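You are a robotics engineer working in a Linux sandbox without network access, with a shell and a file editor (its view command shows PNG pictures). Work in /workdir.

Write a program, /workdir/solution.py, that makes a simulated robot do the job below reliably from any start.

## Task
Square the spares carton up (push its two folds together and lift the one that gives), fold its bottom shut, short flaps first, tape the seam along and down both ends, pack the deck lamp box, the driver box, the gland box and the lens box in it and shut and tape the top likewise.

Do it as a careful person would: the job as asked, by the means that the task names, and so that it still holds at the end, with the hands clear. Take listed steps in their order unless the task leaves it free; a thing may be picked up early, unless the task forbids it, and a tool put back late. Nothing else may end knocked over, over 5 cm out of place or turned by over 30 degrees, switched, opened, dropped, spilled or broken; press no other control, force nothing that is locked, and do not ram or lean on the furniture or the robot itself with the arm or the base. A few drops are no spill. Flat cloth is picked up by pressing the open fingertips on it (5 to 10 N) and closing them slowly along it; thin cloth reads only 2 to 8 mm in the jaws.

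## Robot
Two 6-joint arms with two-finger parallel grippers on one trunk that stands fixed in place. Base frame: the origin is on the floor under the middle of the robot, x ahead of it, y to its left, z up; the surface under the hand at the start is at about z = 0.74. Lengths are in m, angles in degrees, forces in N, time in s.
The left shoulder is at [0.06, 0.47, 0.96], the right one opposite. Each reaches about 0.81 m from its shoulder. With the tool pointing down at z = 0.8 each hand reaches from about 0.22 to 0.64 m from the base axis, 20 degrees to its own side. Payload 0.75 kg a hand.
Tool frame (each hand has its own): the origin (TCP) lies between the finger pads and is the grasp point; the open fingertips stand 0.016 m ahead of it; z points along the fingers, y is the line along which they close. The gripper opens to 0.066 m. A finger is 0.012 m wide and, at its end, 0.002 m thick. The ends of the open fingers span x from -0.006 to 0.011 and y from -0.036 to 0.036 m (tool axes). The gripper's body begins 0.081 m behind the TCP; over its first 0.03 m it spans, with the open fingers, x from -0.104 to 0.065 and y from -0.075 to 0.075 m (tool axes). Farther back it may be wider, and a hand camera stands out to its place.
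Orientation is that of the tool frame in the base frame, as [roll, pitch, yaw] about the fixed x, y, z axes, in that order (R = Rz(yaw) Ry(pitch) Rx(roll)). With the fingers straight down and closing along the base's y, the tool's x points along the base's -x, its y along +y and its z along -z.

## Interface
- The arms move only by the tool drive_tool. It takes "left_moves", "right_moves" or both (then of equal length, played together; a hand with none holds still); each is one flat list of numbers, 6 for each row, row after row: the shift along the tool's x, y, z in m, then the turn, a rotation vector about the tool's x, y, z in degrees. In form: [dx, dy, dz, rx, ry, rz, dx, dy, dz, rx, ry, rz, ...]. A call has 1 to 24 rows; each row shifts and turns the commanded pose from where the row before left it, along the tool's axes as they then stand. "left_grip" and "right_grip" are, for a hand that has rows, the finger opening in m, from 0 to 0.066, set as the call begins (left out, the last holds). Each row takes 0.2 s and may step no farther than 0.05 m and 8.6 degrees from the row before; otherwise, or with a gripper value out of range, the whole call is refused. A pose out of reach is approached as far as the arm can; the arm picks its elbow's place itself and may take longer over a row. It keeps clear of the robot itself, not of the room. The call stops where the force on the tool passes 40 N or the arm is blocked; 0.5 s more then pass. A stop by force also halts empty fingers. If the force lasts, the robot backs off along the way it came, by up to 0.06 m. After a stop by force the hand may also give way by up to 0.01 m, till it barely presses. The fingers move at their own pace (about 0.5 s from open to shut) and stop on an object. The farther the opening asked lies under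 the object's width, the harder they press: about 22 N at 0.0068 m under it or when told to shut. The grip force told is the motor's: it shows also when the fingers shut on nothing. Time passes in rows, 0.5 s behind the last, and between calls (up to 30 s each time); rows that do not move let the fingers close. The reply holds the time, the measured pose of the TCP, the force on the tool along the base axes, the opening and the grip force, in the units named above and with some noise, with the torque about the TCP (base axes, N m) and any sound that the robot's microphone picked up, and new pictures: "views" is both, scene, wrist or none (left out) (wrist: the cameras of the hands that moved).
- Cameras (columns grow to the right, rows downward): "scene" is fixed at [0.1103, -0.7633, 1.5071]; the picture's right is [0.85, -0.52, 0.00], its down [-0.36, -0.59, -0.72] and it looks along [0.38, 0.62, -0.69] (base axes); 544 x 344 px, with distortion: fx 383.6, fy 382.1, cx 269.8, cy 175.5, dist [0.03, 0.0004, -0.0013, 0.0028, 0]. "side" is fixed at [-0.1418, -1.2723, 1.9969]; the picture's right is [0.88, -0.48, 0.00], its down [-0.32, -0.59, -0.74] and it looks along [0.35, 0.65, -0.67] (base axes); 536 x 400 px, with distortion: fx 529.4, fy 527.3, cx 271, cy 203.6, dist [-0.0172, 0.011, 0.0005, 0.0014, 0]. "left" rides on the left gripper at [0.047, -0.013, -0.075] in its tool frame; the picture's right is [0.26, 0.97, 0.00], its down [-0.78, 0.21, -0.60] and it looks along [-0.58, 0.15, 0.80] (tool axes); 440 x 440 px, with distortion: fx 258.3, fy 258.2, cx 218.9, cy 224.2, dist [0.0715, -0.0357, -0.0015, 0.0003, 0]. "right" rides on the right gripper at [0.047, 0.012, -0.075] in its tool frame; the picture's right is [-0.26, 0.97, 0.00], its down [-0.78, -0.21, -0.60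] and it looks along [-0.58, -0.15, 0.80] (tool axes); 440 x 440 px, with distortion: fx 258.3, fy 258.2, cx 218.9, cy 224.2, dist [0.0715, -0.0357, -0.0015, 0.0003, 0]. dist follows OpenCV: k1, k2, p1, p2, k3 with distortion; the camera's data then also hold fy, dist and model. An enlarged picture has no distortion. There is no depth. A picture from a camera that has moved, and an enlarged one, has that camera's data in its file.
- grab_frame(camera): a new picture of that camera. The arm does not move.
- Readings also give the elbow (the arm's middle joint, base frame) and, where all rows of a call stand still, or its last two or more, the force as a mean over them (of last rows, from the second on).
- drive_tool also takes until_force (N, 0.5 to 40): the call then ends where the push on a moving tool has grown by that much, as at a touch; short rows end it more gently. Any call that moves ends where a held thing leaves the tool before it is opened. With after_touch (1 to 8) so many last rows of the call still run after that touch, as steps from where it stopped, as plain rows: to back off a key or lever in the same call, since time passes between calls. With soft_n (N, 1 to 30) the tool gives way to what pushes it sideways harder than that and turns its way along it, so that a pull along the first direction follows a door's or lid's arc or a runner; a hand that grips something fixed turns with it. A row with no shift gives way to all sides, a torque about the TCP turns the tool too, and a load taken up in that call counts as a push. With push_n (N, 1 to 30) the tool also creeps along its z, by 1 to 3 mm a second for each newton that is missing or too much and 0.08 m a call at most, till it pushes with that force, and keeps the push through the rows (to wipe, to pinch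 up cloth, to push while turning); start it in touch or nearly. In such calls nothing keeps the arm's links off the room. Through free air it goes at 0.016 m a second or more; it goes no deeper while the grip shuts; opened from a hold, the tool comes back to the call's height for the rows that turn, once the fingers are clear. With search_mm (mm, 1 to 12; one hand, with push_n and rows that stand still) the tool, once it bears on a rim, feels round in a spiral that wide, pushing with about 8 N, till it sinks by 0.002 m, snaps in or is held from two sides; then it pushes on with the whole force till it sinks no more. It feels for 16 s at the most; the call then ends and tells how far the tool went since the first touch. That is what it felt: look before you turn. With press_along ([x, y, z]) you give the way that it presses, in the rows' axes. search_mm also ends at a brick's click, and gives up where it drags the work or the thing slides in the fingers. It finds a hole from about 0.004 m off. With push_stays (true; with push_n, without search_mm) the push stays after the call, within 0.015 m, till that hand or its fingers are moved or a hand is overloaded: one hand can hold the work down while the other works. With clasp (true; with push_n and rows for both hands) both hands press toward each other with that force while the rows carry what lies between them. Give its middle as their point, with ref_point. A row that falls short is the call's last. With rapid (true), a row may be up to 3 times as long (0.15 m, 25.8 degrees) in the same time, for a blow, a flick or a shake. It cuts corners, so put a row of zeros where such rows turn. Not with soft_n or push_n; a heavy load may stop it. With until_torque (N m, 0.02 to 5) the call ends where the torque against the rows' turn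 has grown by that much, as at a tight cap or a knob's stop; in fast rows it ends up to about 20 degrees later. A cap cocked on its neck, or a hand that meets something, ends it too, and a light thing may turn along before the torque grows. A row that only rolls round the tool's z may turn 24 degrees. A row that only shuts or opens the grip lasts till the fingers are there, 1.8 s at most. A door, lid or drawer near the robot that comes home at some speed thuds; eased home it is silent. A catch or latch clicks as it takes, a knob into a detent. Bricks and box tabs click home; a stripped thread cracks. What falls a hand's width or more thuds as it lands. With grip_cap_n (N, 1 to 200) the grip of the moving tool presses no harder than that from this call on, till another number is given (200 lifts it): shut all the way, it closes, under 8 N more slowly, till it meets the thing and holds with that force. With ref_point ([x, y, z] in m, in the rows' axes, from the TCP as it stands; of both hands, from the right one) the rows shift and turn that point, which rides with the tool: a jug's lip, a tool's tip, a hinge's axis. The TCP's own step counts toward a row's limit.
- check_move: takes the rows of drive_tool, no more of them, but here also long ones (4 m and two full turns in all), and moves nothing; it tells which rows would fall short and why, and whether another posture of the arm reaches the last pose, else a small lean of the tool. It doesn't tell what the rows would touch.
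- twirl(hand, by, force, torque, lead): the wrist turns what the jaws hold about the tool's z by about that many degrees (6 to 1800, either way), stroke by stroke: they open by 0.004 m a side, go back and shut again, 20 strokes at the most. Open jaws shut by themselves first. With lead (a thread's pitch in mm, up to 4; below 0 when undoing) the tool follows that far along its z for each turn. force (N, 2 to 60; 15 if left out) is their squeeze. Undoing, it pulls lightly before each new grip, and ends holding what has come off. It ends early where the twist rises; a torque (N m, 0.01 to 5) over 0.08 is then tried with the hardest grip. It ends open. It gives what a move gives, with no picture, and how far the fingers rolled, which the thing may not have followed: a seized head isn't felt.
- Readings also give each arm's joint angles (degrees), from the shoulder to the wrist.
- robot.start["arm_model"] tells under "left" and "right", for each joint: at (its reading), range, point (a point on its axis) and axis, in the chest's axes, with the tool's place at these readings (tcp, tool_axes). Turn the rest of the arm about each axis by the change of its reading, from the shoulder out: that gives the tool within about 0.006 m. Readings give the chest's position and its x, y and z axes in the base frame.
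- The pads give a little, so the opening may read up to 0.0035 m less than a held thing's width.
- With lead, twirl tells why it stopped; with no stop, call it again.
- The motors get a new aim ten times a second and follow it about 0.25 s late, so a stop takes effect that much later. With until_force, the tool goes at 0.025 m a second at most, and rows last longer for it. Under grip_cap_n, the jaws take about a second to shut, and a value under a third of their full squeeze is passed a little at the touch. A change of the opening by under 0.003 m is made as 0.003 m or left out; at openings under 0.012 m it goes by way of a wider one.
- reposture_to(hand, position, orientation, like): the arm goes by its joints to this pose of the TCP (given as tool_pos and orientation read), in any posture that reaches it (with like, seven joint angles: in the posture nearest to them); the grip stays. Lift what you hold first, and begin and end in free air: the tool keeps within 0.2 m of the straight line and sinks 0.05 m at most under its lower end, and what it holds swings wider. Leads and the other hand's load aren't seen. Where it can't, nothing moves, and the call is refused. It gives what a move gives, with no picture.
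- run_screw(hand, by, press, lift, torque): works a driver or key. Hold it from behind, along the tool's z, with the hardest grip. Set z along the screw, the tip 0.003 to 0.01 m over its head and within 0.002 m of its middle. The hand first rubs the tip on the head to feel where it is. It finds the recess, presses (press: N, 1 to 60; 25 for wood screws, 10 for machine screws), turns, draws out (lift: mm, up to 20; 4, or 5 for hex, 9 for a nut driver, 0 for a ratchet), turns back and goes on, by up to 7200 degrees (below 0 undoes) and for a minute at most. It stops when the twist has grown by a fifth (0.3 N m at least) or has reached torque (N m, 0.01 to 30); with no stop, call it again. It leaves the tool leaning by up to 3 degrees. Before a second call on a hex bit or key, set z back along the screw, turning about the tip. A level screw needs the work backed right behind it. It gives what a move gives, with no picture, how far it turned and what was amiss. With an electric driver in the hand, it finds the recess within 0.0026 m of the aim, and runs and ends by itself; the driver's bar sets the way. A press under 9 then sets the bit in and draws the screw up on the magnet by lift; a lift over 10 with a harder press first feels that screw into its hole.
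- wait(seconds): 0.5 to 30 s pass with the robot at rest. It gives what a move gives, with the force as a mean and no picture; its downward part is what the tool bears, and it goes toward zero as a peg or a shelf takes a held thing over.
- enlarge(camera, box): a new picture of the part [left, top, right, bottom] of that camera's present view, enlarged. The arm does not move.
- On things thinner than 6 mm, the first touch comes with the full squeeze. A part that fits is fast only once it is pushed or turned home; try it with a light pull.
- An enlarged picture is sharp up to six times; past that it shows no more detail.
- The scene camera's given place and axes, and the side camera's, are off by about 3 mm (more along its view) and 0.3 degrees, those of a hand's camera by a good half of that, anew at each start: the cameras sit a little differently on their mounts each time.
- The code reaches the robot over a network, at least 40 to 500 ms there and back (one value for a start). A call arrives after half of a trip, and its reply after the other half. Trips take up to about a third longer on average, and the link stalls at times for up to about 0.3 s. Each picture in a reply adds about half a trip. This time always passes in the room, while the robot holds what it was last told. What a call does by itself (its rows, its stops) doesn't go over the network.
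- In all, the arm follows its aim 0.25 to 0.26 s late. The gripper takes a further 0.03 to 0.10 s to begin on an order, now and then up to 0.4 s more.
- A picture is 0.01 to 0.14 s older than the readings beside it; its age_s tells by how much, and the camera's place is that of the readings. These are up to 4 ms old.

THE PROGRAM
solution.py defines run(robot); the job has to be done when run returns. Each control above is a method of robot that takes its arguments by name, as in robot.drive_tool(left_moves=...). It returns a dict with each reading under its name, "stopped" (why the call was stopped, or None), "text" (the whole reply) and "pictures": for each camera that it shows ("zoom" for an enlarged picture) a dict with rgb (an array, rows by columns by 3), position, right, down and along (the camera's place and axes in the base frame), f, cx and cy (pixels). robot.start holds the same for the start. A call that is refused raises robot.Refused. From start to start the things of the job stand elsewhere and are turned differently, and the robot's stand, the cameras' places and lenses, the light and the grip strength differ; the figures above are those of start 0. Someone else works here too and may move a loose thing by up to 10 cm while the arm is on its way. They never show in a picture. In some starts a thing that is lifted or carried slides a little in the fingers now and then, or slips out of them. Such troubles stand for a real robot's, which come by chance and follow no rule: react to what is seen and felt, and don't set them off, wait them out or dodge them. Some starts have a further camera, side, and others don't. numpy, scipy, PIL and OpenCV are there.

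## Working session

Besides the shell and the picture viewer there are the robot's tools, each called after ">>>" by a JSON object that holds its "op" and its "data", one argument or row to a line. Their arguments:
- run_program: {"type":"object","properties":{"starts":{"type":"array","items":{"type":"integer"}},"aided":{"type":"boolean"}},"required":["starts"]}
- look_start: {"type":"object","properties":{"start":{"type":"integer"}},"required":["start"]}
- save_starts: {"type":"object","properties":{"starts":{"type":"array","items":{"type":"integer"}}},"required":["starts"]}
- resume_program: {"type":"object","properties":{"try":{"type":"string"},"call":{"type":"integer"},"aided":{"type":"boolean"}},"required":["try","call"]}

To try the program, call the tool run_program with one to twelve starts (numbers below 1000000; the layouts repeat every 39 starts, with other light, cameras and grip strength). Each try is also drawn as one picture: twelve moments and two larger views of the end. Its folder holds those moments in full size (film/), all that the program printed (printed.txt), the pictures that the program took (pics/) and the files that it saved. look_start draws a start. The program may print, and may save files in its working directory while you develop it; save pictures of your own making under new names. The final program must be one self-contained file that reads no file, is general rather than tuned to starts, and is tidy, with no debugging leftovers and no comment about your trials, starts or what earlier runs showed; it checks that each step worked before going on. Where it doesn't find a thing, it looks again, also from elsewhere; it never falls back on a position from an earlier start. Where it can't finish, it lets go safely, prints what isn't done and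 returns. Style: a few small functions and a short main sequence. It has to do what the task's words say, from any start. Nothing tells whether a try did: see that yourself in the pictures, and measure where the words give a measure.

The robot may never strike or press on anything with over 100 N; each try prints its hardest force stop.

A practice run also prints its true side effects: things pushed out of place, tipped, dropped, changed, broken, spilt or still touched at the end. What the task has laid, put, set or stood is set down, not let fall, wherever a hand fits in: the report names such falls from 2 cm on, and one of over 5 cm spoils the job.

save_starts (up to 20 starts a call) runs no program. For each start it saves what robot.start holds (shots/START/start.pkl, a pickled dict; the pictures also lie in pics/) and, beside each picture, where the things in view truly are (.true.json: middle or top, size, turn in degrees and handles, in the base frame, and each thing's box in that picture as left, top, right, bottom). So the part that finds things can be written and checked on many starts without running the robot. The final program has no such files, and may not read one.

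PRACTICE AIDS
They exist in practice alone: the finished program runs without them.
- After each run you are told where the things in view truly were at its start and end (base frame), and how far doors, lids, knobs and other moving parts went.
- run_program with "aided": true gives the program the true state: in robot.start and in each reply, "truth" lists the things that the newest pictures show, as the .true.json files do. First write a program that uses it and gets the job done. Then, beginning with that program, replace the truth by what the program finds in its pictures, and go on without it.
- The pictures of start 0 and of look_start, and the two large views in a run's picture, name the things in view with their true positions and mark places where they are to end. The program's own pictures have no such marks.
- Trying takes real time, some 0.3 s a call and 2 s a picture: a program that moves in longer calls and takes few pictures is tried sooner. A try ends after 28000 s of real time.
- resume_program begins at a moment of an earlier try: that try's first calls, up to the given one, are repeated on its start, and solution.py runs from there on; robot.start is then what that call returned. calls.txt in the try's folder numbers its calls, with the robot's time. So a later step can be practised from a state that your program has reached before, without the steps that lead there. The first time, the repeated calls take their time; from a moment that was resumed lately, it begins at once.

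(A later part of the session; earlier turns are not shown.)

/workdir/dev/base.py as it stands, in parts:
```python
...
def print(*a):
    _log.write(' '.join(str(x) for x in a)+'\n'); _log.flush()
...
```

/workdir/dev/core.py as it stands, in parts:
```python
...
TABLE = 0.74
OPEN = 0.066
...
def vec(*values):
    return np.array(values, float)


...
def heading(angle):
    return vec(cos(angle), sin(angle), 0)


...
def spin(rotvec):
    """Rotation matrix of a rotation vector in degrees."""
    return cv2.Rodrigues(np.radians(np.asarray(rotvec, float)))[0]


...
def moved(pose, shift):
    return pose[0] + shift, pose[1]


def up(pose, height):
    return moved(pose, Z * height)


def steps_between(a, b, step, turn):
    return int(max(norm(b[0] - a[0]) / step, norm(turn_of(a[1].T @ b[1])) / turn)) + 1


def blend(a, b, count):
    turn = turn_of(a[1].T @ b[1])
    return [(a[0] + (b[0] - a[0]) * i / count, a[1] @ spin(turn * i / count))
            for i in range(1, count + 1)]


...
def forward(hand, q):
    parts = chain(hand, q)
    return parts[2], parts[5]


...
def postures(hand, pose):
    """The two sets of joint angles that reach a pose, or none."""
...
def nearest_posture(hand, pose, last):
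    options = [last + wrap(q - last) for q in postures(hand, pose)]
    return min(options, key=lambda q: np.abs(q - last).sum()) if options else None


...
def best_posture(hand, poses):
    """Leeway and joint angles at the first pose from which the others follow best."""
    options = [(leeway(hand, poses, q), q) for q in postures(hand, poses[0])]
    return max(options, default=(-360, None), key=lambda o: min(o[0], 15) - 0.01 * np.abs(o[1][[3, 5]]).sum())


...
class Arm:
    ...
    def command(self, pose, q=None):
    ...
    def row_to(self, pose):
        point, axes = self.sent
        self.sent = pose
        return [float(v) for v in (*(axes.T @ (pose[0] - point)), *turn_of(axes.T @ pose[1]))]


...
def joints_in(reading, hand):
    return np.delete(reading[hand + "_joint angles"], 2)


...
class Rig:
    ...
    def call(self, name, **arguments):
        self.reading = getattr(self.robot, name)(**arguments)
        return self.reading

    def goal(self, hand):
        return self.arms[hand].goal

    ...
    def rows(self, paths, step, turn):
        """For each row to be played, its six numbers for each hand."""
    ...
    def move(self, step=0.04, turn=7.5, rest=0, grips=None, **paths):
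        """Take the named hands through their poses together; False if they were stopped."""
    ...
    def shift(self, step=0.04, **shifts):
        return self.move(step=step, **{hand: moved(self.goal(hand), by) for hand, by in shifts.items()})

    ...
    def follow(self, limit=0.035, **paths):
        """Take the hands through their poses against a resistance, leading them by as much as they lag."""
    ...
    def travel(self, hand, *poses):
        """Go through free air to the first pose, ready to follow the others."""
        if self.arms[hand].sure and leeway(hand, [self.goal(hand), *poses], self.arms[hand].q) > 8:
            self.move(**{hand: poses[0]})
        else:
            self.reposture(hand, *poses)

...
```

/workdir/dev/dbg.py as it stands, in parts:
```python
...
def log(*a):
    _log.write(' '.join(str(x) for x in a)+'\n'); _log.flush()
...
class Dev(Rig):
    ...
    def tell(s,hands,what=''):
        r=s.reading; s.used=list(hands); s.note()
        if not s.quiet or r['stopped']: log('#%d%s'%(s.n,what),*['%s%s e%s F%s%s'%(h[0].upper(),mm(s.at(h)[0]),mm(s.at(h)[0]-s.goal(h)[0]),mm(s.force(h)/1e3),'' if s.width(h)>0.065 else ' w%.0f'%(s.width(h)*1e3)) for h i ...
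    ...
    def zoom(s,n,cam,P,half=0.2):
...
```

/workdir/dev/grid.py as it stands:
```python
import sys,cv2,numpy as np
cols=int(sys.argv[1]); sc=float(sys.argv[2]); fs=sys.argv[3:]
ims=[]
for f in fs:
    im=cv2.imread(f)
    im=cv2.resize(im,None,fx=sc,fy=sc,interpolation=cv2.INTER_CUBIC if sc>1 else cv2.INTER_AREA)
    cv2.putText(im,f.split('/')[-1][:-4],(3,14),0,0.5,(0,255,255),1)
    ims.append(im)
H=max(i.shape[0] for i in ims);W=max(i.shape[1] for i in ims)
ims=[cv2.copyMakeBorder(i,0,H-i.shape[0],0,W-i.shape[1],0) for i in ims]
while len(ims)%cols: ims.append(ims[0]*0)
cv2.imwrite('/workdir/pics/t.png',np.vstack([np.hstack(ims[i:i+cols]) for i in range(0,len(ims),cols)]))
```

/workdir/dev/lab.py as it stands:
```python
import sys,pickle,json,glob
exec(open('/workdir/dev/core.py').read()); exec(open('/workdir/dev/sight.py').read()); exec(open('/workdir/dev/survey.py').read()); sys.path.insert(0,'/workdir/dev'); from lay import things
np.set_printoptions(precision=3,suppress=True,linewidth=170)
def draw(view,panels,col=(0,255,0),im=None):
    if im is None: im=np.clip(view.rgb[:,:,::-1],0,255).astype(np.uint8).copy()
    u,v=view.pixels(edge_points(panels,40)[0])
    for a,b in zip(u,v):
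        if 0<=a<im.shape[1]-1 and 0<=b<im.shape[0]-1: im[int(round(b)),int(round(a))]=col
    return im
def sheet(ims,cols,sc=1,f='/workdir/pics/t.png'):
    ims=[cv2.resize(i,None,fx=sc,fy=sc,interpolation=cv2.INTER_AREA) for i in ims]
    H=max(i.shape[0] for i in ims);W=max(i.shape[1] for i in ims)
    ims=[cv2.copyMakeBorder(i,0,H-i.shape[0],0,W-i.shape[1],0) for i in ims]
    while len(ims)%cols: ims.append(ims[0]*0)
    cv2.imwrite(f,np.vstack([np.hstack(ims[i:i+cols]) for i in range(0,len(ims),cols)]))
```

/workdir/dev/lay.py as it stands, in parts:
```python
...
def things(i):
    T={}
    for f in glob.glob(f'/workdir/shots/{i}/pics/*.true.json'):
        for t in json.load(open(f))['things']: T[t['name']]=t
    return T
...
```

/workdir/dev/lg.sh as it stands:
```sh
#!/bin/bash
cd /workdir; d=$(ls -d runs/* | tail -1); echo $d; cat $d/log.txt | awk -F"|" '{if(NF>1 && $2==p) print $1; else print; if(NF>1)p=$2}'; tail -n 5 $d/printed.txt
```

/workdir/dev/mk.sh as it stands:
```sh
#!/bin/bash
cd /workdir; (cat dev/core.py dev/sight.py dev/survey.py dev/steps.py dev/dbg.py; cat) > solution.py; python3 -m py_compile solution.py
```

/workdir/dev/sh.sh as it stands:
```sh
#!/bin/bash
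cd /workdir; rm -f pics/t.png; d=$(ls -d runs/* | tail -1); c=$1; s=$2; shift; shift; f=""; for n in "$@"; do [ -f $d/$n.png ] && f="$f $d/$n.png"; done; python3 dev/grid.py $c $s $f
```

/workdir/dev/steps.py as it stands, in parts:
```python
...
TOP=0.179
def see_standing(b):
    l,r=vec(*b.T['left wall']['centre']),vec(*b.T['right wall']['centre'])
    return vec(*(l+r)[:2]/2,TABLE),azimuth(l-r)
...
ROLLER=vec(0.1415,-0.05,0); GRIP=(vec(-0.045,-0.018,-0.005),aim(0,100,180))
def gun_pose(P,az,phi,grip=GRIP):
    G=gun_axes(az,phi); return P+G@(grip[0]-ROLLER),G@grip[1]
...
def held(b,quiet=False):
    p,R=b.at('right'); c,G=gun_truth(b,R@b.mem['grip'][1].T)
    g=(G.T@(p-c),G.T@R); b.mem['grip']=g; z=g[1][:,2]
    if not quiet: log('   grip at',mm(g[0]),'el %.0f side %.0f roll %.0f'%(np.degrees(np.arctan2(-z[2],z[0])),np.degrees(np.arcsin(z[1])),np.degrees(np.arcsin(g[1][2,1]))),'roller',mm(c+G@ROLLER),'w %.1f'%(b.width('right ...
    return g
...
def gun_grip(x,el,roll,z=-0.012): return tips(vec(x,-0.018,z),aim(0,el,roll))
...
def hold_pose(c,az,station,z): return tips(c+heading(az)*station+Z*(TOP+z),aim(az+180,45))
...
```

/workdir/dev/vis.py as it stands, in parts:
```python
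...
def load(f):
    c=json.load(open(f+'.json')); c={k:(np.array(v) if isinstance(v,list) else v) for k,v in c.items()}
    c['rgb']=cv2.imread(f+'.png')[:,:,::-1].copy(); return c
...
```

```bash
cd /workdir; dev/lg.sh; dev/sh.sh 3 0.7 a b c d 2>/dev/null
```

```text
runs/048_start10
resumed 0.0000 ../047_start10/hist.pkl call 161
== take_gun after call 161 t 326.5
#162 jump(-72) R[370,-611,861] e[1,0,1] F[1,0,1]  | bbf 47 fbf 45 lbf 92 rbf 93 rw 88 c[0.336,-0.1,0.866] y-57 t90
#163 R[369,-613,765] e[0,-2,4] F[-3,1,13]  
#164 R[370,-612,760] e[1,-4,3] F[-1,-3,18]  
#165 R[372,-610,760] e[3,-2,3] F[1,-1,18] w22  
   grip at [-42,-17,-9] el 95 side -1 roll 0 roller [558,-617,769] w 22.0 32.1 [0.16, 0.29, -0.13]
#166 R[368,-610,791] e[-1,1,0] F[0,1,-8] w22  
   grip at [-44,-16,-8] el 87 side 0 roll -0 roller [556,-611,773] w 22.0 31.7 [-0.15, 0.1, 0.01]
#167 R[370,-610,960] e[1,0,-1] F[0,0,-8] w22  
   grip at [-46,-15,-9] el 82 side 0 roll -1 roller [558,-609,926] w 21.7 32.2 [-0.21, 0.1, 0.0]
   ! leeway right -37.542657012911945
   ! right hand out of reach, approached as far as the arm can: row 9 (row 9: joint 6 at its end (1 is at the shoulder); short by 0.008 m and 3.0 degrees)
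#168 R[412,-517,995] e[0,0,0] F[-3,1,-4] w22  
   grip at [-46,-19,-11] el 81 side -1 roll 1 roller [570,-577,908] w 21.7 32.4 [-0.09, 0.27, -0.01]
   ! leeway right -25.56452372164398
   ! right hand out of reach, approached as far as the arm can: row 1 (row 1: joint 6 at its end (1 is at the shoulder); short by 0.021 m and 7.0 degrees)
#169 R[413,-515,995] e[0,0,0] F[-4,2,-6] w22  
   grip at [-46,-18,-11] el 80 side 1 roll -1 roller [572,-574,906] w 21.7 32.0 [-0.17, 0.17, -0.05]
   ! leeway right -19.550845598145457
   ! right hand out of reach, approached as far as the arm can: row 1 (row 1: joint 6 at its end (1 is at the shoulder); short by 0.02 m and 7.0 degrees)
#170 R[415,-512,993] e[0,0,0] F[-4,2,-5] w22  
   grip at [-46,-18,-11] el 80 side 0 roll -0 roller [570,-571,900] w 21.7 32.0 [-0.13, 0.2, -0.07]
   ! leeway right -14.608554867130607
   ! right hand out of reach, approached as far as the arm can: row 1 (row 1: joint 6 at its end (1 is at the shoulder); short by 0.017 m and 6.0 degrees)
#171 R[418,-509,992] e[0,0,0] F[-5,3,-5] w22  
   grip at [-46,-19,-10] el 80 side -0 roll 1 roller [572,-564,895] w 21.7 32.3 [-0.16, 0.17, -0.06]
   ! leeway right -11.848021987020616
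   ! right hand out of reach, approached as far as the arm can: row 1 (row 1: joint 6 at its end (1 is at the shoulder); short by 0.017 m and 6.0 degrees)
#172 R[421,-503,990] e[0,0,0] F[-4,2,-5] w22  
   grip at [-46,-19,-11] el 80 side 0 roll -0 roller [575,-556,890] w 21.7 32.1 [-0.19, 0.15, -0.07]
   ! leeway right -55.54777209149404
   ! right hand out of reach, approached as far as the arm can: row 1 (row 1: joint 6 at its end (1 is at the shoulder); short by 0.022 m and 8.0 degrees)
#173 R[422,-504,990] e[0,0,0] F[-3,2,-4] w22  
   grip at [-46,-18,-11] el 80 side 0 roll -0 roller [575,-558,890] w 21.7 32.3 [-0.16, 0.18, -0.07]
== hold after call 173 t 343.1
#174 L[460,-10,1047] e[2,1,0] F[0,0,1]  
#175 L[357,8,1029] e[0,0,-1] F[4,-5,0]  
#176 L[357,8,983] e[0,-1,2] F[0,1,3]  
#177 L[357,7,971] e[0,-1,6] F[0,0,5]  | bbf 51 fbf 51 lbf 92 rbf 93 rw 88 c[0.336,-0.1,0.866] y-57 t90
#178 L[358,8,966] e[1,-2,7] F[1,-2,6]  | bbf 54 fbf 55 lbf 92 rbf 93 rw 88 c[0.336,-0.1,0.866] y-56 t90
#179 L[358,8,955] e[2,-2,12] F[1,0,7]  | bbf 66 fbf 67 lbf 92 rbf 93 rw 88 c[0.336,-0.1,0.866] y-56 t90
#180 L[358,7,945] e[3,-4,18] F[0,-1,11]  | bbf 78 fbf 78 lbf 92 rbf 93 rw 88 c[0.336,-0.1,0.866] y-56 t90
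#181 L[356,7,940] e[3,-5,20] F[1,-1,13]  | bbf 83 fbf 82 lbf 92 rbf 93 rw 88 c[0.336,-0.1,0.866] y-56 t90
#182 L[357,8,935] e[3,-6,22] F[0,-1,14]  | bbf 90 fbf 90 lbf 92 rbf 93 rw 88 c[0.336,-0.1,0.866] y-56 t90
True
#183 L[359,7,934] e[5,-7,27] F[1,-1,16]  
```

View /workdir/pics/t.png

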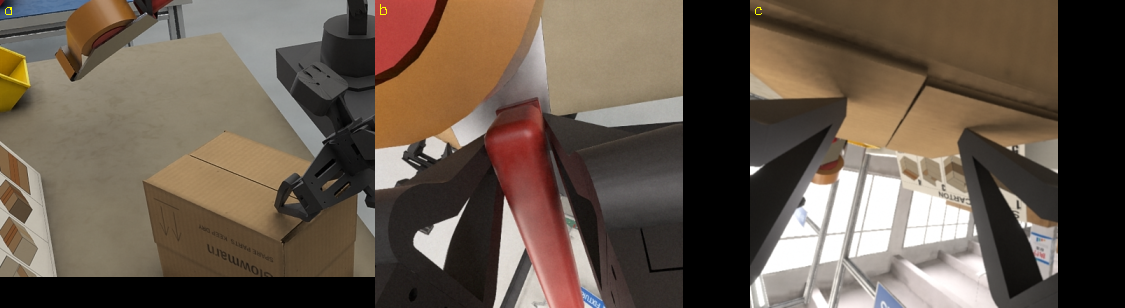

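```bash
cd /workdir; cat > /tmp/a.py <<'E'
exec(open('/workdir/dev/lab.py').read()); exec(open('/workdir/dev/steps.py').read())
np.set_printoptions(precision=0)
grip=gun_grip(-0.045,90,180,-0.022)
for i in (10,0,7,24):
    t=things(i).get('red tape gun')
    if t is None: continue
    G=spin(Z*t['yaw']); g=(vec(*t['centre'])+G@grip[0],G@grip[1]); print(t['centre'],t['yaw'],postures('right',g),postures('right',up(g,0.2))[0])
for az,c in ((123,vec(0.4,-0.062,TABLE)),(120,SPOT)):
  t=heading(az)
  for a,z,phi in ((-0.2,0.0,0),(-0.125,-0.05,-25),(-0.125,0.012,-25),(-0.1,0.012,0),(0.1,0.012,30),(0.125,0.012,55),(0.125,-0.05,55),(0.125,-0.06,35)):
    print(a,z,phi,*postures('right',gun_pose(c+t*a+Z*(TOP+z),az,phi,grip)))
E
python3 /tmp/a.py
```

```text
-0.2 0.0 0 [  20.    1.  120.  155.   33. -159.] [ 20.   1. 120. -25. -33.  21.]
-0.125 -0.05 -25 [  19.   11.  125.  162.   48. -142.] [ 19.  11. 125. -18. -48.  38.]
-0.125 0.012 -25 [  19.    3.  121.  157.   37. -136.] [ 19.   3. 121. -23. -37.  44.]
-0.1 0.012 0 [  38.   -2.  120. -171.   29.  172.] [ 38.  -2. 120.   9. -29.  -8.]
0.1 0.012 30 [  79.   22.   88. -109.   49.   88.] [ 79.  22.  88.  71. -49. -92.]
0.125 0.012 55 [  86.   39.   69. -103.   55.   57.] [  86.   39.   69.   77.  -55. -123.]
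0.125 -0.05 55 [  86.   44.   72. -108.   57.   66.] [  86.   44.   72.   72.  -57. -114.]
0.125 -0.06 35 [  82.   34.   85. -113.   55.   91.] [ 82.  34.  85.  67. -55. -89.]
-0.2 0.0 0 [  20.   -9.  131.  162.   34. -165.] [ 20.  -9. 131. -18. -34.  15.]
-0.125 -0.05 -25 [  20.    3.  138.  167.   51. -147.] [ 20.   3. 138. -13. -51.  33.]
-0.125 0.012 -25 [  20.   -7.  133.  164.   38. -142.] [ 20.  -7. 133. -16. -38.  38.]
-0.1 0.012 0 [  42.  -10.  130. -157.   32.  160.] [ 42. -10. 130.  23. -32. -20.]
0.1 0.012 30 [  84.   21.   91. -105.   57.   86.] [ 84.  21.  91.  75. -57. -94.]
0.125 0.012 55 [  90.   38.   70. -100.   61.   56.] [  90.   38.   70.   80.  -61. -124.]
0.125 -0.05 55 [  90.   43.   73. -105.   63.   65.] [  90.   43.   73.   75.  -63. -115.]
0.125 -0.06 35 [  86.   33.   87. -108.   61.   90.] [ 86.  33.  87.  72. -61. -90.]
```

```bash
cd /workdir; cat >> dev/steps.py <<'E'
def bring_gun(b):
    c,az=see_standing(b); t=heading(az); grip=b.mem['grip']
    work=[gun_pose(c+t*a+Z*(TOP+z),az,phi,grip) for a,z,phi in ((-0.2,0.02,0),(-0.125,-0.05,-25),(-0.125,0.012,-25),(-0.1,0.012,0),(0.1,0.012,30),(0.125,0.012,55),(0.125,-0.05,55),(0.125,-0.06,35))]
    b.travel('right',*work); held(b)
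    b.move(right=gun_pose(c-t*0.2+Z*TOP,az,0,b.mem['grip'])); held(b)
def hold(b):
    c,az=see_standing(b); b.quiet=True
    b.grip(left=OPEN); b.travel('left',hold_pose(c,az,0.07,0.1),hold_pose(c,az,0.07,0))
    b.move(left=hold_pose(c,az,0.07,0.05)); 
    b.follow(left=[hold_pose(c,az,0.07,z) for z in (0.035,0.02,0.008,0.002)]); b.quiet=False
    b.shift(left=-Z*0.005)
def tape_test(b):
    c,az=see_standing(b); t=heading(az)
    def go(a,z,phi,**k): b.move(right=gun_pose(c+t*a+Z*(TOP+z),az,phi,b.mem['grip']),**{'step':0.008,'turn':4,**k})
    go(-0.15,-0.055,-25,step=0.02); held(b); b.zoom('a','side',c-t*0.12+Z*0.2,0.16)
    go(-0.12,-0.055,-25); held(b,1)
    go(-0.114,-0.055,-25); held(b,1)
    go(-0.114,-0.02,-25); held(b,1); b.zoom('b','side',c-t*0.12+Z*0.2,0.16)
    go(-0.114,0.0,-20); go(-0.108,0.008,-10); go(-0.09,0.004,0); held(b,1)
    go(-0.05,0.004,5);  go(0,0.004,15); held(b); b.zoom('c','side',c-t*0.05+Z*0.2,0.16)
E
echo "def run(robot): stages(robot,bring_gun,hold,tape_test)" | dev/mk.sh
```

```text
(no output)
```

>>> {"op": "resume_program", "data": {
  "try": "048_start10",
  "call": 166,
  "aided": true
}}

```text
start 10: the program ran to its end; ended at 337 s after 1 calls; force stops 0; side effects: wj gun is still touched; picture: runs/049_start10/film.png
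truly, at the start (base frame, m): spares carton middle [0.38, -0.175, 0.742], turned -90.0 degrees; deck lamp box middle [0.283, 0.039, 0.761], turned -50.0 degrees; spares carton inside top [0.335, -0.175, 0.818], turned -90.0 degrees; driver box middle [0.468, 0.174, 0.755], turned -34.0 degrees; gland box middle [0.332, 0.234, 0.756], turned 122.0 degrees; lens box middle [0.59, 0.064, 0.753], turned 79.0 degrees; spares carton left bottom flap middle [0.295, -0.14, 0.748], turned to 0.0 degrees (shut 90.0, open 0.0); spares carton left wall middle [0.38, -0.14, 0.748], turned to 2.0 degrees (shut 90.0, open 0.0); spares carton front bottom flap middle [0.291, -0.175, 0.742], turned to 0.0 degrees (shut 90.0, open 0.0); spares carton left top flap middle [0.465, -0.14, 0.748], turned to 0.0 degrees (shut 90.0, open 0.0); spares carton back bottom flap middle [0.291, -0.325, 0.751], turned to 0.0 degrees (shut 90.0, open 0.0); spares carton front top flap middle [0.469, -0.175, 0.742], turned to 0.0 degrees (shut 90.0, open 0.0); spares carton back wall middle [0.38, -0.325, 0.751], turned to 178.0 degrees (shut 90.0, open 0.0); spares carton right bottom flap middle [0.295, -0.36, 0.744], turned to -0.0 degrees (shut 90.0, open 0.0); spares carton right wall middle [0.38, -0.36, 0.744], turned to 2.0 degrees (shut 90.0, open 0.0); spares carton back top flap middle [0.469, -0.325, 0.751], turned to 0.0 degrees (shut 90.0, open 0.0)
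truly, at the end (base frame, m): spares carton middle [0.336, -0.1, 0.866], turned -57.0 degrees; deck lamp box middle [0.472, 0.282, 0.761], turned -90.0 degrees; driver box middle [0.382, 0.282, 0.755], turned -91.0 degrees; gland box middle [0.292, 0.28, 0.756], turned 0.0 degrees; lens box middle [0.59, 0.064, 0.753], turned 79.0 degrees; red tape gun middle [0.413, -0.586, 0.958], turned 11.0 degrees; spares carton back bottom flap middle [0.444, -0.035, 0.943], turned to 46.7 degrees (shut 90.0, open 0.0); spares carton front bottom flap middle [0.358, -0.085, 0.944], turned to 45.0 degrees (shut 90.0, open 0.0); spares carton left bottom flap middle [0.36, 0.001, 0.912], turned to 92.3 degrees (shut 90.0, open 0.0); spares carton right bottom flap middle [0.443, -0.121, 0.912], turned to 92.6 degrees (shut 90.0, open 0.0); spares carton back wall middle [0.467, -0.02, 0.866], turned to 92.2 degrees (shut 90.0, open 0.0); spares carton left wall middle [0.34, 0.034, 0.866], turned to 87.8 degrees (shut 90.0, open 0.0); spares carton right wall middle [0.463, -0.153, 0.866], turned to 87.8 degrees (shut 90.0, open 0.0); spares carton back top flap middle [0.466, -0.02, 0.778], turned to 1.5 degrees (shut 90.0, open 0.0); spares carton left top flap middle [0.34, 0.034, 0.782], turned to -0.0 degrees (shut 90.0, open 0.0); spares carton right top flap middle [0.463, -0.153, 0.782], turned to 0.0 degrees (shut 90.0, open 0.0)
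truly, parts that move: spares carton left bottom flap turns from 90 (shut) to 0 (open) degrees: 0 at the start, 0 to 92.3 on the way, 92.3 at the end; spares carton left wall turns from 90 (shut) to 0 (open) degrees: 2 at the start, 2 to 87.8 on the way, 87.8 at the end; spares carton front bottom flap turns from 90 (shut) to 0 (open) degrees: 0 at the start, 0 to 45 on the way, 45 at the end; spares carton left top flap turns from 90 (shut) to 0 (open) degrees: 0 at the start, 0 to 0 on the way, -0 at the end; spares carton back bottom flap turns from 90 (shut) to 0 (open) degrees: 0 at the start, 0 to 46.7 on the way, 46.7 at the end; spares carton front top flap turns from 90 (shut) to 0 (open) degrees: 0 at the start, 0 to 1.1 on the way, 1.1 at the end; spares carton back wall turns from 90 (shut) to 0 (open) degrees: 178 at the start, 92.2 to 178 on the way, 92.2 at the end; spares carton right bottom flap turns from 90 (shut) to 0 (open) degrees: -0 at the start, -0 to 92.6 on the way, 92.6 at the end
```

```bash
cd /workdir; dev/lg.sh; dev/sh.sh 3 0.8 a b c d 2>/dev/null
```

```text
runs/049_start10
resumed 0.0003 ../048_start10/hist.pkl call 167
== bring_gun after call 167 t 336.8
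solution.py", line 325, in reposture
    reading = self.call("reposture_to", hand=hand, position=arm.sent[0].tolist(),
                        orientation=angles.tolist(), like=np.insert(q, 2, 0).tolist())
  File "solution.py", line 971, in call
    r=super().call(name,**k); s.n+=1; s.T.update(truth(r))
  File "solution.py", line 240, in call
    self.reading = getattr(self.robot, name)(**arguments)
                   ~~~~~~~~~~~~~~~~~~~~~~~~~^^^^^^^^^^^^^
           ~~~~~~~~~~~~^^
Refused: it found no way there; nothing moved
```

View /workdir/pics/t.png

```text
The path /workdir/pics/t.png does not exist. Please provide a valid path.
```

```bash
cd /workdir; cat >> dev/steps.py <<'E'
def by_joints(b,hand,q,turn=7):
    arm=b.arms[hand]; q0=arm.q; n=int(np.abs(q-q0).max()/turn)+1; rows=[]
    for k in range(1,n+1):
        qq=q0+(q-q0)*k/n; sent=arm.command(forward(hand,qq),qq) if 0 else arm.command(moved(forward(hand,qq),0*Z),qq)
        for p in blend(arm.sent,sent,steps_between(arm.sent,sent,0.049,8.5)): rows.append(arm.row_to(p))
    for i in range(0,len(rows),24):
        r=b.call('drive_tool',**{hand+'_moves':[v for row in rows[i:i+24] for v in row]}); b.tell([hand]); log(joints_in(r,hand),arm.q)
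def bring_gun(b):
    c,az=see_standing(b); t=heading(az); grip=b.mem['grip']
    work=[gun_pose(c+t*a+Z*(TOP+z),az,phi,grip) for a,z,phi in ((-0.2,0.02,0),(-0.125,-0.05,-25),(-0.125,0.012,-25),(-0.1,0.012,0),(0.1,0.012,30),(0.125,0.012,55),(0.125,-0.05,55),(0.125,-0.06,35))]
    q=best_posture('right',work)[1]; log(q,b.arms['right'].q)
    b.move(right=up(b.goal('right'),0.1))
    by_joints(b,'right',q); held(b)
    b.move(right=gun_pose(c-t*0.2+Z*TOP,az,0,b.mem['grip'])); held(b)
E
echo "def run(robot): stages(robot,bring_gun,hold,tape_test)" | dev/mk.sh; cat > /tmp/a.py <<'E'
exec(open('/workdir/dev/lab.py').read()); exec(open('/workdir/dev/steps.py').read())
h=pickle.load(open('/workdir/runs/049_start10/hist.pkl','rb'))[0]; grip=h['mem']['grip']; q0=h['arms']['right']['q']
c=vec(0.4,-0.058,TABLE); az=123.3; t=heading(az)
q0=nearest_posture('right',up(forward('right',q0),0.1),q0)
q=postures('right',gun_pose(c-0.2*t+Z*(TOP+0.02),az,0,grip))[1]; print(q0,q)
for k in np.linspace(0,1,9):
    p,R=forward('right',q0+(q-q0)*k); G=R@grip[1].T; print(p,R[:,2],p+G@(ROLLER-grip[0]))
E
python3 /tmp/a.py
```

```text
[-22.84   -1.057  91.28   -2.716  93.976 147.071] [ 19.971  -0.702 115.602 -32.084 -25.408  28.915]
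[ 0.369 -0.61   1.061] [-0.086 -0.015 -0.996] [ 0.557 -0.611  1.044]
[ 0.416 -0.605  1.047] [ 0.094 -0.144 -0.985] [ 0.592 -0.538  1.053]
[ 0.464 -0.589  1.042] [ 0.294 -0.224 -0.929] [ 0.6   -0.459  1.053]
[ 0.508 -0.559  1.045] [ 0.498 -0.24  -0.833] [ 0.585 -0.388  1.041]
[ 0.544 -0.516  1.055] [ 0.685 -0.186 -0.704] [ 0.557 -0.332  1.017]
[ 0.569 -0.459  1.07 ] [ 0.831 -0.063 -0.552] [ 0.529 -0.294  0.988]
[ 0.578 -0.392  1.087] [ 0.915  0.116 -0.387] [ 0.51  -0.271  0.96 ]
[ 0.567 -0.32   1.106] [ 0.919  0.329 -0.217] [ 0.505 -0.251  0.942]
[ 0.535 -0.249  1.124] [ 0.836  0.546 -0.051] [ 0.51  -0.225  0.939]
```

```bash
cd /workdir; ls; ls dev; wc -l dev/*.py; cat dev/core.py
```

```text
__pycache__
dev
pics
runs
shots
solution.py
start0
base.py
core.py
dbg.py
fit.py
grid.py
kin.py
lab.py
lay.py
lg.sh
mk.sh
sh.sh
sight.py
steps.py
survey.py
vis.py
  138 dev/base.py
  344 dev/core.py
   82 dev/dbg.py
   25 dev/fit.py
   12 dev/grid.py
   67 dev/kin.py
   15 dev/lab.py
   30 dev/lay.py
  130 dev/sight.py
  344 dev/steps.py
  130 dev/survey.py
   22 dev/vis.py
 1339 total
import itertools

import cv2
import numpy as np
from scipy import ndimage
from scipy.optimize import least_squares
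from scipy.spatial.transform import Rotation

HANDS = ("left", "right")
TABLE = 0.74
OPEN = 0.066
TIP = 0.016


class Failed(Exception):
    """A step could not be done."""


# ---------------------------------------------------------------- geometry

def vec(*values):
    return np.array(values, float)


X, Y, Z = np.eye(3)


def sin(angle):
    return np.sin(np.radians(angle))


def cos(angle):
    return np.cos(np.radians(angle))


def wrap(angle, period=360):
    return (angle + period / 2) % period - period / 2


def norm(v):
    return float(np.linalg.norm(v))


def unit(v):
    return v / norm(v)


def heading(angle):
    return vec(cos(angle), sin(angle), 0)


def azimuth(v):
    return float(np.degrees(np.arctan2(v[1], v[0])))


def spin(rotvec):
    """Rotation matrix of a rotation vector in degrees."""
    return cv2.Rodrigues(np.radians(np.asarray(rotvec, float)))[0]


def turn_of(matrix):
    return np.degrees(Rotation.from_matrix(matrix).as_rotvec())


def aim(az, el, roll=0):
    """Tool axes for fingers that point along azimuth az, el below the horizon."""
    return spin(Z * az) @ spin(Y * (90 + el)) @ spin(Z * roll)


def tips(point, axes):
    """Tool pose that has the middle of the fingertips at the point."""
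    return point - TIP * axes[:, 2], axes


def moved(pose, shift):
    return pose[0] + shift, pose[1]


def up(pose, height):
    return moved(pose, Z * height)


def steps_between(a, b, step, turn):
    return int(max(norm(b[0] - a[0]) / step, norm(turn_of(a[1].T @ b[1])) / turn)) + 1


def blend(a, b, count):
    turn = turn_of(a[1].T @ b[1])
    return [(a[0] + (b[0] - a[0]) * i / count, a[1] @ spin(turn * i / count))
            for i in range(1, count + 1)]


# -------------------------------------------------------------- kinematics

SHOULDER = {"left": vec(0.06, 0.47, 0.96), "right": vec(0.06, -0.47, 0.96)}
MIRROR = {"left": -1, "right": 1}
UPPER_ARM, FOREARM, HAND = vec(0.05955, 0, 0.3), 0.3, 0.1997
JOINT_LOW = vec(-175, -104, 2, -175, -105, -175)
JOINT_HIGH = vec(175, 70, 178, 175, 126, 175)
REACH = 0.598
SAG = vec(0, 0.205, 0.12, 0.9, 0.4, 0.9)
PLAY = vec(0.17, 0.24, 0.14, 0.18, 0.27, 0.18)
PLAY_PER_LOAD = vec(0, 0.125, 0.07, 0, 0, 0)


def chain(hand, q):
    """Elbow, wrist and tool positions and the axes of forearm, wrist and tool."""
    side = MIRROR[hand]
    upper = spin(Z * side * q[0]) @ spin(Y * q[1])
    fore = upper @ spin(Y * q[2])
    rolled = fore @ spin(Z * side * q[3])
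    tool = rolled @ spin(Y * q[4]) @ spin(Z * side * q[5])
    elbow = SHOULDER[hand] + upper @ UPPER_ARM
    wrist = elbow + fore[:, 2] * FOREARM
    return elbow, wrist, wrist + tool[:, 2] * HAND, fore, rolled, tool


def forward(hand, q):
    parts = chain(hand, q)
    return parts[2], parts[5]


def stretch(hand, pose):
    return norm(pose[0] - pose[1][:, 2] * HAND - SHOULDER[hand])


def postures(hand, pose):
    """The two sets of joint angles that reach a pose, or none."""
    side, upper, span = MIRROR[hand], norm(UPPER_ARM), stretch(hand, pose)
    if not 0.15 < span < REACH:
        return []
    d = pose[0] - pose[1][:, 2] * HAND - SHOULDER[hand]
    crank = np.arctan2(UPPER_ARM[0], UPPER_ARM[2])
    lift = np.arccos((upper ** 2 + span ** 2 - FOREARM ** 2) / (2 * upper * span))
    bend = np.arccos((span ** 2 - upper ** 2 - FOREARM ** 2) / (2 * upper * FOREARM))
    q1, q2, q3 = np.degrees([np.arctan2(d[1], d[0]),
                             np.arctan2(np.hypot(d[0], d[1]), d[2]) - lift - crank, bend + crank])
    m = (spin(Z * q1) @ spin(Y * (q2 + q3))).T @ pose[1]
    q4, q5, q6 = np.degrees([np.arctan2(m[1, 2], m[0, 2]), np.arccos(np.clip(m[2, 2], -1, 1)),
                             np.arctan2(m[2, 1], -m[2, 0])])
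    return [vec(side * q1, q2, q3, side * q4, q5, side * q6),
            vec(side * q1, q2, q3, side * wrap(q4 + 180), -q5, side * wrap(q6 + 180))]


def nearest_posture(hand, pose, last):
    options = [last + wrap(q - last) for q in postures(hand, pose)]
    return min(options, key=lambda q: np.abs(q - last).sum()) if options else None


def leeway(hand, poses, q):
    """Degrees that the joints keep from their ends, and from a flip, along the poses."""
    least = min((q - JOINT_LOW).min(), (JOINT_HIGH - q).min())
    for a, b in zip(poses, poses[1:]):
        for pose in blend(a, b, steps_between(a, b, 0.02, 4)):
            last, q = q, nearest_posture(hand, pose, q)
            if q is None:
                return -360
            least = min(least, (q - JOINT_LOW).min(), (JOINT_HIGH - q).min(), 30 - np.abs(q - last).max())
    return least


def best_posture(hand, poses):
    """Leeway and joint angles at the first pose from which the others follow best."""
    options = [(leeway(hand, poses, q), q) for q in postures(hand, poses[0])]
    return max(options, default=(-360, None), key=lambda o: min(o[0], 15) - 0.01 * np.abs(o[1][[3, 5]]).sum())


def gravity(hand, q, load):
    """Torque of the arm's weight and its load (kg, place in the tool) about each joint."""
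    elbow, wrist, point, fore, rolled, tool = chain(hand, q)
    side, root = MIRROR[hand], SHOULDER[hand]
    masses = [((root + elbow) / 2, 0.8, 2), ((elbow + wrist) / 2, 0.6, 3),
              (wrist + 0.075 * tool[:, 2], 0.9, 6), (point + tool @ load[1], load[0], 6)]
    axes = [(root, Z), (root, fore[:, 1]), (elbow, fore[:, 1]), (wrist, side * fore[:, 2]),
            (wrist, rolled[:, 1]), (wrist, side * tool[:, 2])]
    return vec(*[sum(9.81 * mass * (axis[1] * (at - on)[0] - axis[0] * (at - on)[1])
                     for at, mass, joints in masses if j < joints) for j, (on, axis) in enumerate(axes)])


# ------------------------------------------------------------------ motion

NO_LOAD = (0.0, vec(0, 0, 0))


class Arm:
    """Where an arm is meant to be, and the command that gets it there despite sag and friction."""

    def __init__(self, hand, reading):
        self.hand, self.load, self.errors = hand, NO_LOAD, np.zeros(12)
        self.reset(reading)

    def reset(self, reading):
        """Start anew from the readings; the command is only a guess until the next move by the joints."""
        self.q, self.way, self.sure = joints_in(reading, self.hand) + self.errors[:6], np.zeros(6), False
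        self.sent = self.command(self.truly(reading), self.q)

    def truly(self, reading):
        return corrected(self.hand, joints_in(reading, self.hand), self.errors, pose_in(reading, self.hand))

    def command(self, pose, q=None):
        q = nearest_posture(self.hand, pose, self.q) if q is None else q
        if q is None:
            raise Failed(f"a place is out of the {self.hand} arm's reach")
        self.way = np.clip(self.way + (q - self.q) / 0.06, -1, 1)
        self.goal, self.q = pose, q
        torque = gravity(self.hand, q, self.load)
        lead = self.way * (PLAY + PLAY_PER_LOAD * np.abs(torque)) - SAG * torque
        return moved(forward(self.hand, q + lead - self.errors[:6]), -self.errors[6:9])

    def row_to(self, pose):
        point, axes = self.sent
        self.sent = pose
        return [float(v) for v in (*(axes.T @ (pose[0] - point)), *turn_of(axes.T @ pose[1]))]


def pose_in(reading, hand):
    return (vec(*reading[hand + "_tool_pos"]),
            Rotation.from_euler("xyz", reading[hand + "_orientation"], degrees=True).as_matrix())


def joints_in(reading, hand):
    return np.delete(reading[hand + "_joint angles"], 2)


def corrected(hand, q, errors, pose):
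    """Where something on the hand truly is, given the errors of the joints' zeros and of the arm's place."""
    read, true = forward(hand, q), forward(hand, q + errors[:6])
    turn = true[1] @ read[1].T
    return true[0] + errors[6:9] + turn @ (pose[0] - read[0]), turn @ pose[1]


class Rig:
    """Both arms, moved through poses in the base frame."""

    def __init__(self, robot):
        self.robot, self.reading = robot, robot.start
        self.arms = {hand: Arm(hand, robot.start) for hand in HANDS}

    def call(self, name, **arguments):
        self.reading = getattr(self.robot, name)(**arguments)
        return self.reading

    def goal(self, hand):
        return self.arms[hand].goal

    def at(self, hand):
        return self.arms[hand].truly(self.reading)

    def force(self, hand):
        return vec(*self.reading[hand + "_ft_force"])

    def width(self, hand):
        return self.reading[hand + "_width"]

    def rows(self, paths, step, turn):
        """For each row to be played, its six numbers for each hand."""
        arms, rows = {hand: self.arms[hand] for hand in paths}, []
        for i in range(max(map(len, paths.values()))):
            ends = {hand: path[min(i, len(path) - 1)] for hand, path in paths.items()}
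            count = max(steps_between(arms[h].goal, ends[h], step, turn) for h in arms)
            legs = {h: blend(arms[h].goal, ends[h], count) for h in arms}
            for k in range(count):
                sent = {h: arms[h].command(legs[h][k]) for h in arms}
                parts = max(steps_between(arms[h].sent, sent[h], 0.049, 8.5) for h in arms)
                split = {h: blend(arms[h].sent, sent[h], parts) for h in arms}
                rows += [{h: arms[h].row_to(split[h][n]) for h in arms} for n in range(parts)]
        return rows

    def move(self, step=0.04, turn=7.5, rest=0, grips=None, **paths):
        """Take the named hands through their poses together; False if they were stopped."""
        paths = {hand: path if isinstance(path, list) else [path] for hand, path in paths.items()}
        for hand, path in paths.items():
            if leeway(hand, [self.goal(hand)] + path, self.arms[hand].q) == -360:
                raise Failed(f"a place is out of the {hand} arm's reach")
        rows = self.rows(paths, step, turn) + [{hand: [0.0] * 6 for hand in paths}] * rest
        extra = {hand + "_grip": width for hand, width in (grips or {}).items()}
        for i in range(0, len(rows), 24):
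            moves = {hand + "_moves": [v for row in rows[i:i + 24] for v in row[hand]] for hand in paths}
            reading = self.call("drive_tool", **moves, **extra)
            if reading["stopped"] or "out of reach" in reading["text"]:
                for hand in paths:
                    self.arms[hand].reset(reading)
                return False
        return True

    def shift(self, step=0.04, **shifts):
        return self.move(step=step, **{hand: moved(self.goal(hand), by) for hand, by in shifts.items()})

    def grip(self, **widths):
        return self.move(rest=2, grips=widths, **{hand: self.goal(hand) for hand in widths})

    def settle(self, tolerance=0.002, **poses):
        """Take out what the readings still show between the hands and these poses."""
        for _ in range(2):
            errors = {hand: pose[0] - self.at(hand)[0] for hand, pose in poses.items()}
            errors = {hand: np.clip(e, -0.015, 0.015) for hand, e in errors.items() if norm(e) > tolerance}
            if errors:
                self.shift(**errors)

    def follow(self, limit=0.035, **paths):
        """Take the hands through their poses against a resistance, leading them by as much as they lag."""
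        leads = {hand: np.zeros(3) for hand in paths}
        for poses in zip(*paths.values()):
            poses = dict(zip(paths, poses))
            for _ in range(3):
                if not self.move(step=0.012, turn=4, **{h: moved(poses[h], leads[h]) for h in paths}):
                    return False
                lags = {hand: poses[hand][0] - self.at(hand)[0] for hand in paths}
                for hand, lag in lags.items():
                    leads[hand] = (leads[hand] + lag) * min(1, limit / (norm(leads[hand] + lag) + 1e-9))
                if max(map(norm, lags.values())) < 0.006:
                    break
            else:
                if max(map(norm, lags.values())) > 0.012:
                    return False
        return True

    def reposture(self, hand, *poses):
        """Go by the joints to the first pose, in the posture that suits the others."""
        arm, q = self.arms[hand], best_posture(hand, poses)[1]
        if q is None:
            raise Failed(f"a place is out of the {hand} arm's reach")
        arm.sent = arm.command(poses[0], q)
        angles = Rotation.from_matrix(arm.sent[1]).as_euler("xyz", degrees=True)
        reading = self.call("reposture_to", hand=hand, position=arm.sent[0].tolist(),
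                            orientation=angles.tolist(), like=np.insert(q, 2, 0).tolist())
        arm.sure = True
        if reading["stopped"]:
            arm.reset(reading)

    def travel(self, hand, *poses):
        """Go through free air to the first pose, ready to follow the others."""
        if self.arms[hand].sure and leeway(hand, [self.goal(hand), *poses], self.arms[hand].q) > 8:
            self.move(**{hand: poses[0]})
        else:
            self.reposture(hand, *poses)

    def look(self, camera):
        """A new picture, with its camera where it truly is."""
        view = View(self.robot.grab_frame(camera=camera)["pictures"][camera])
        if camera in HANDS:
            view.mount(camera, joints_in(self.reading, camera))
            view.correct(self.arms[camera].errors)
        return view
```

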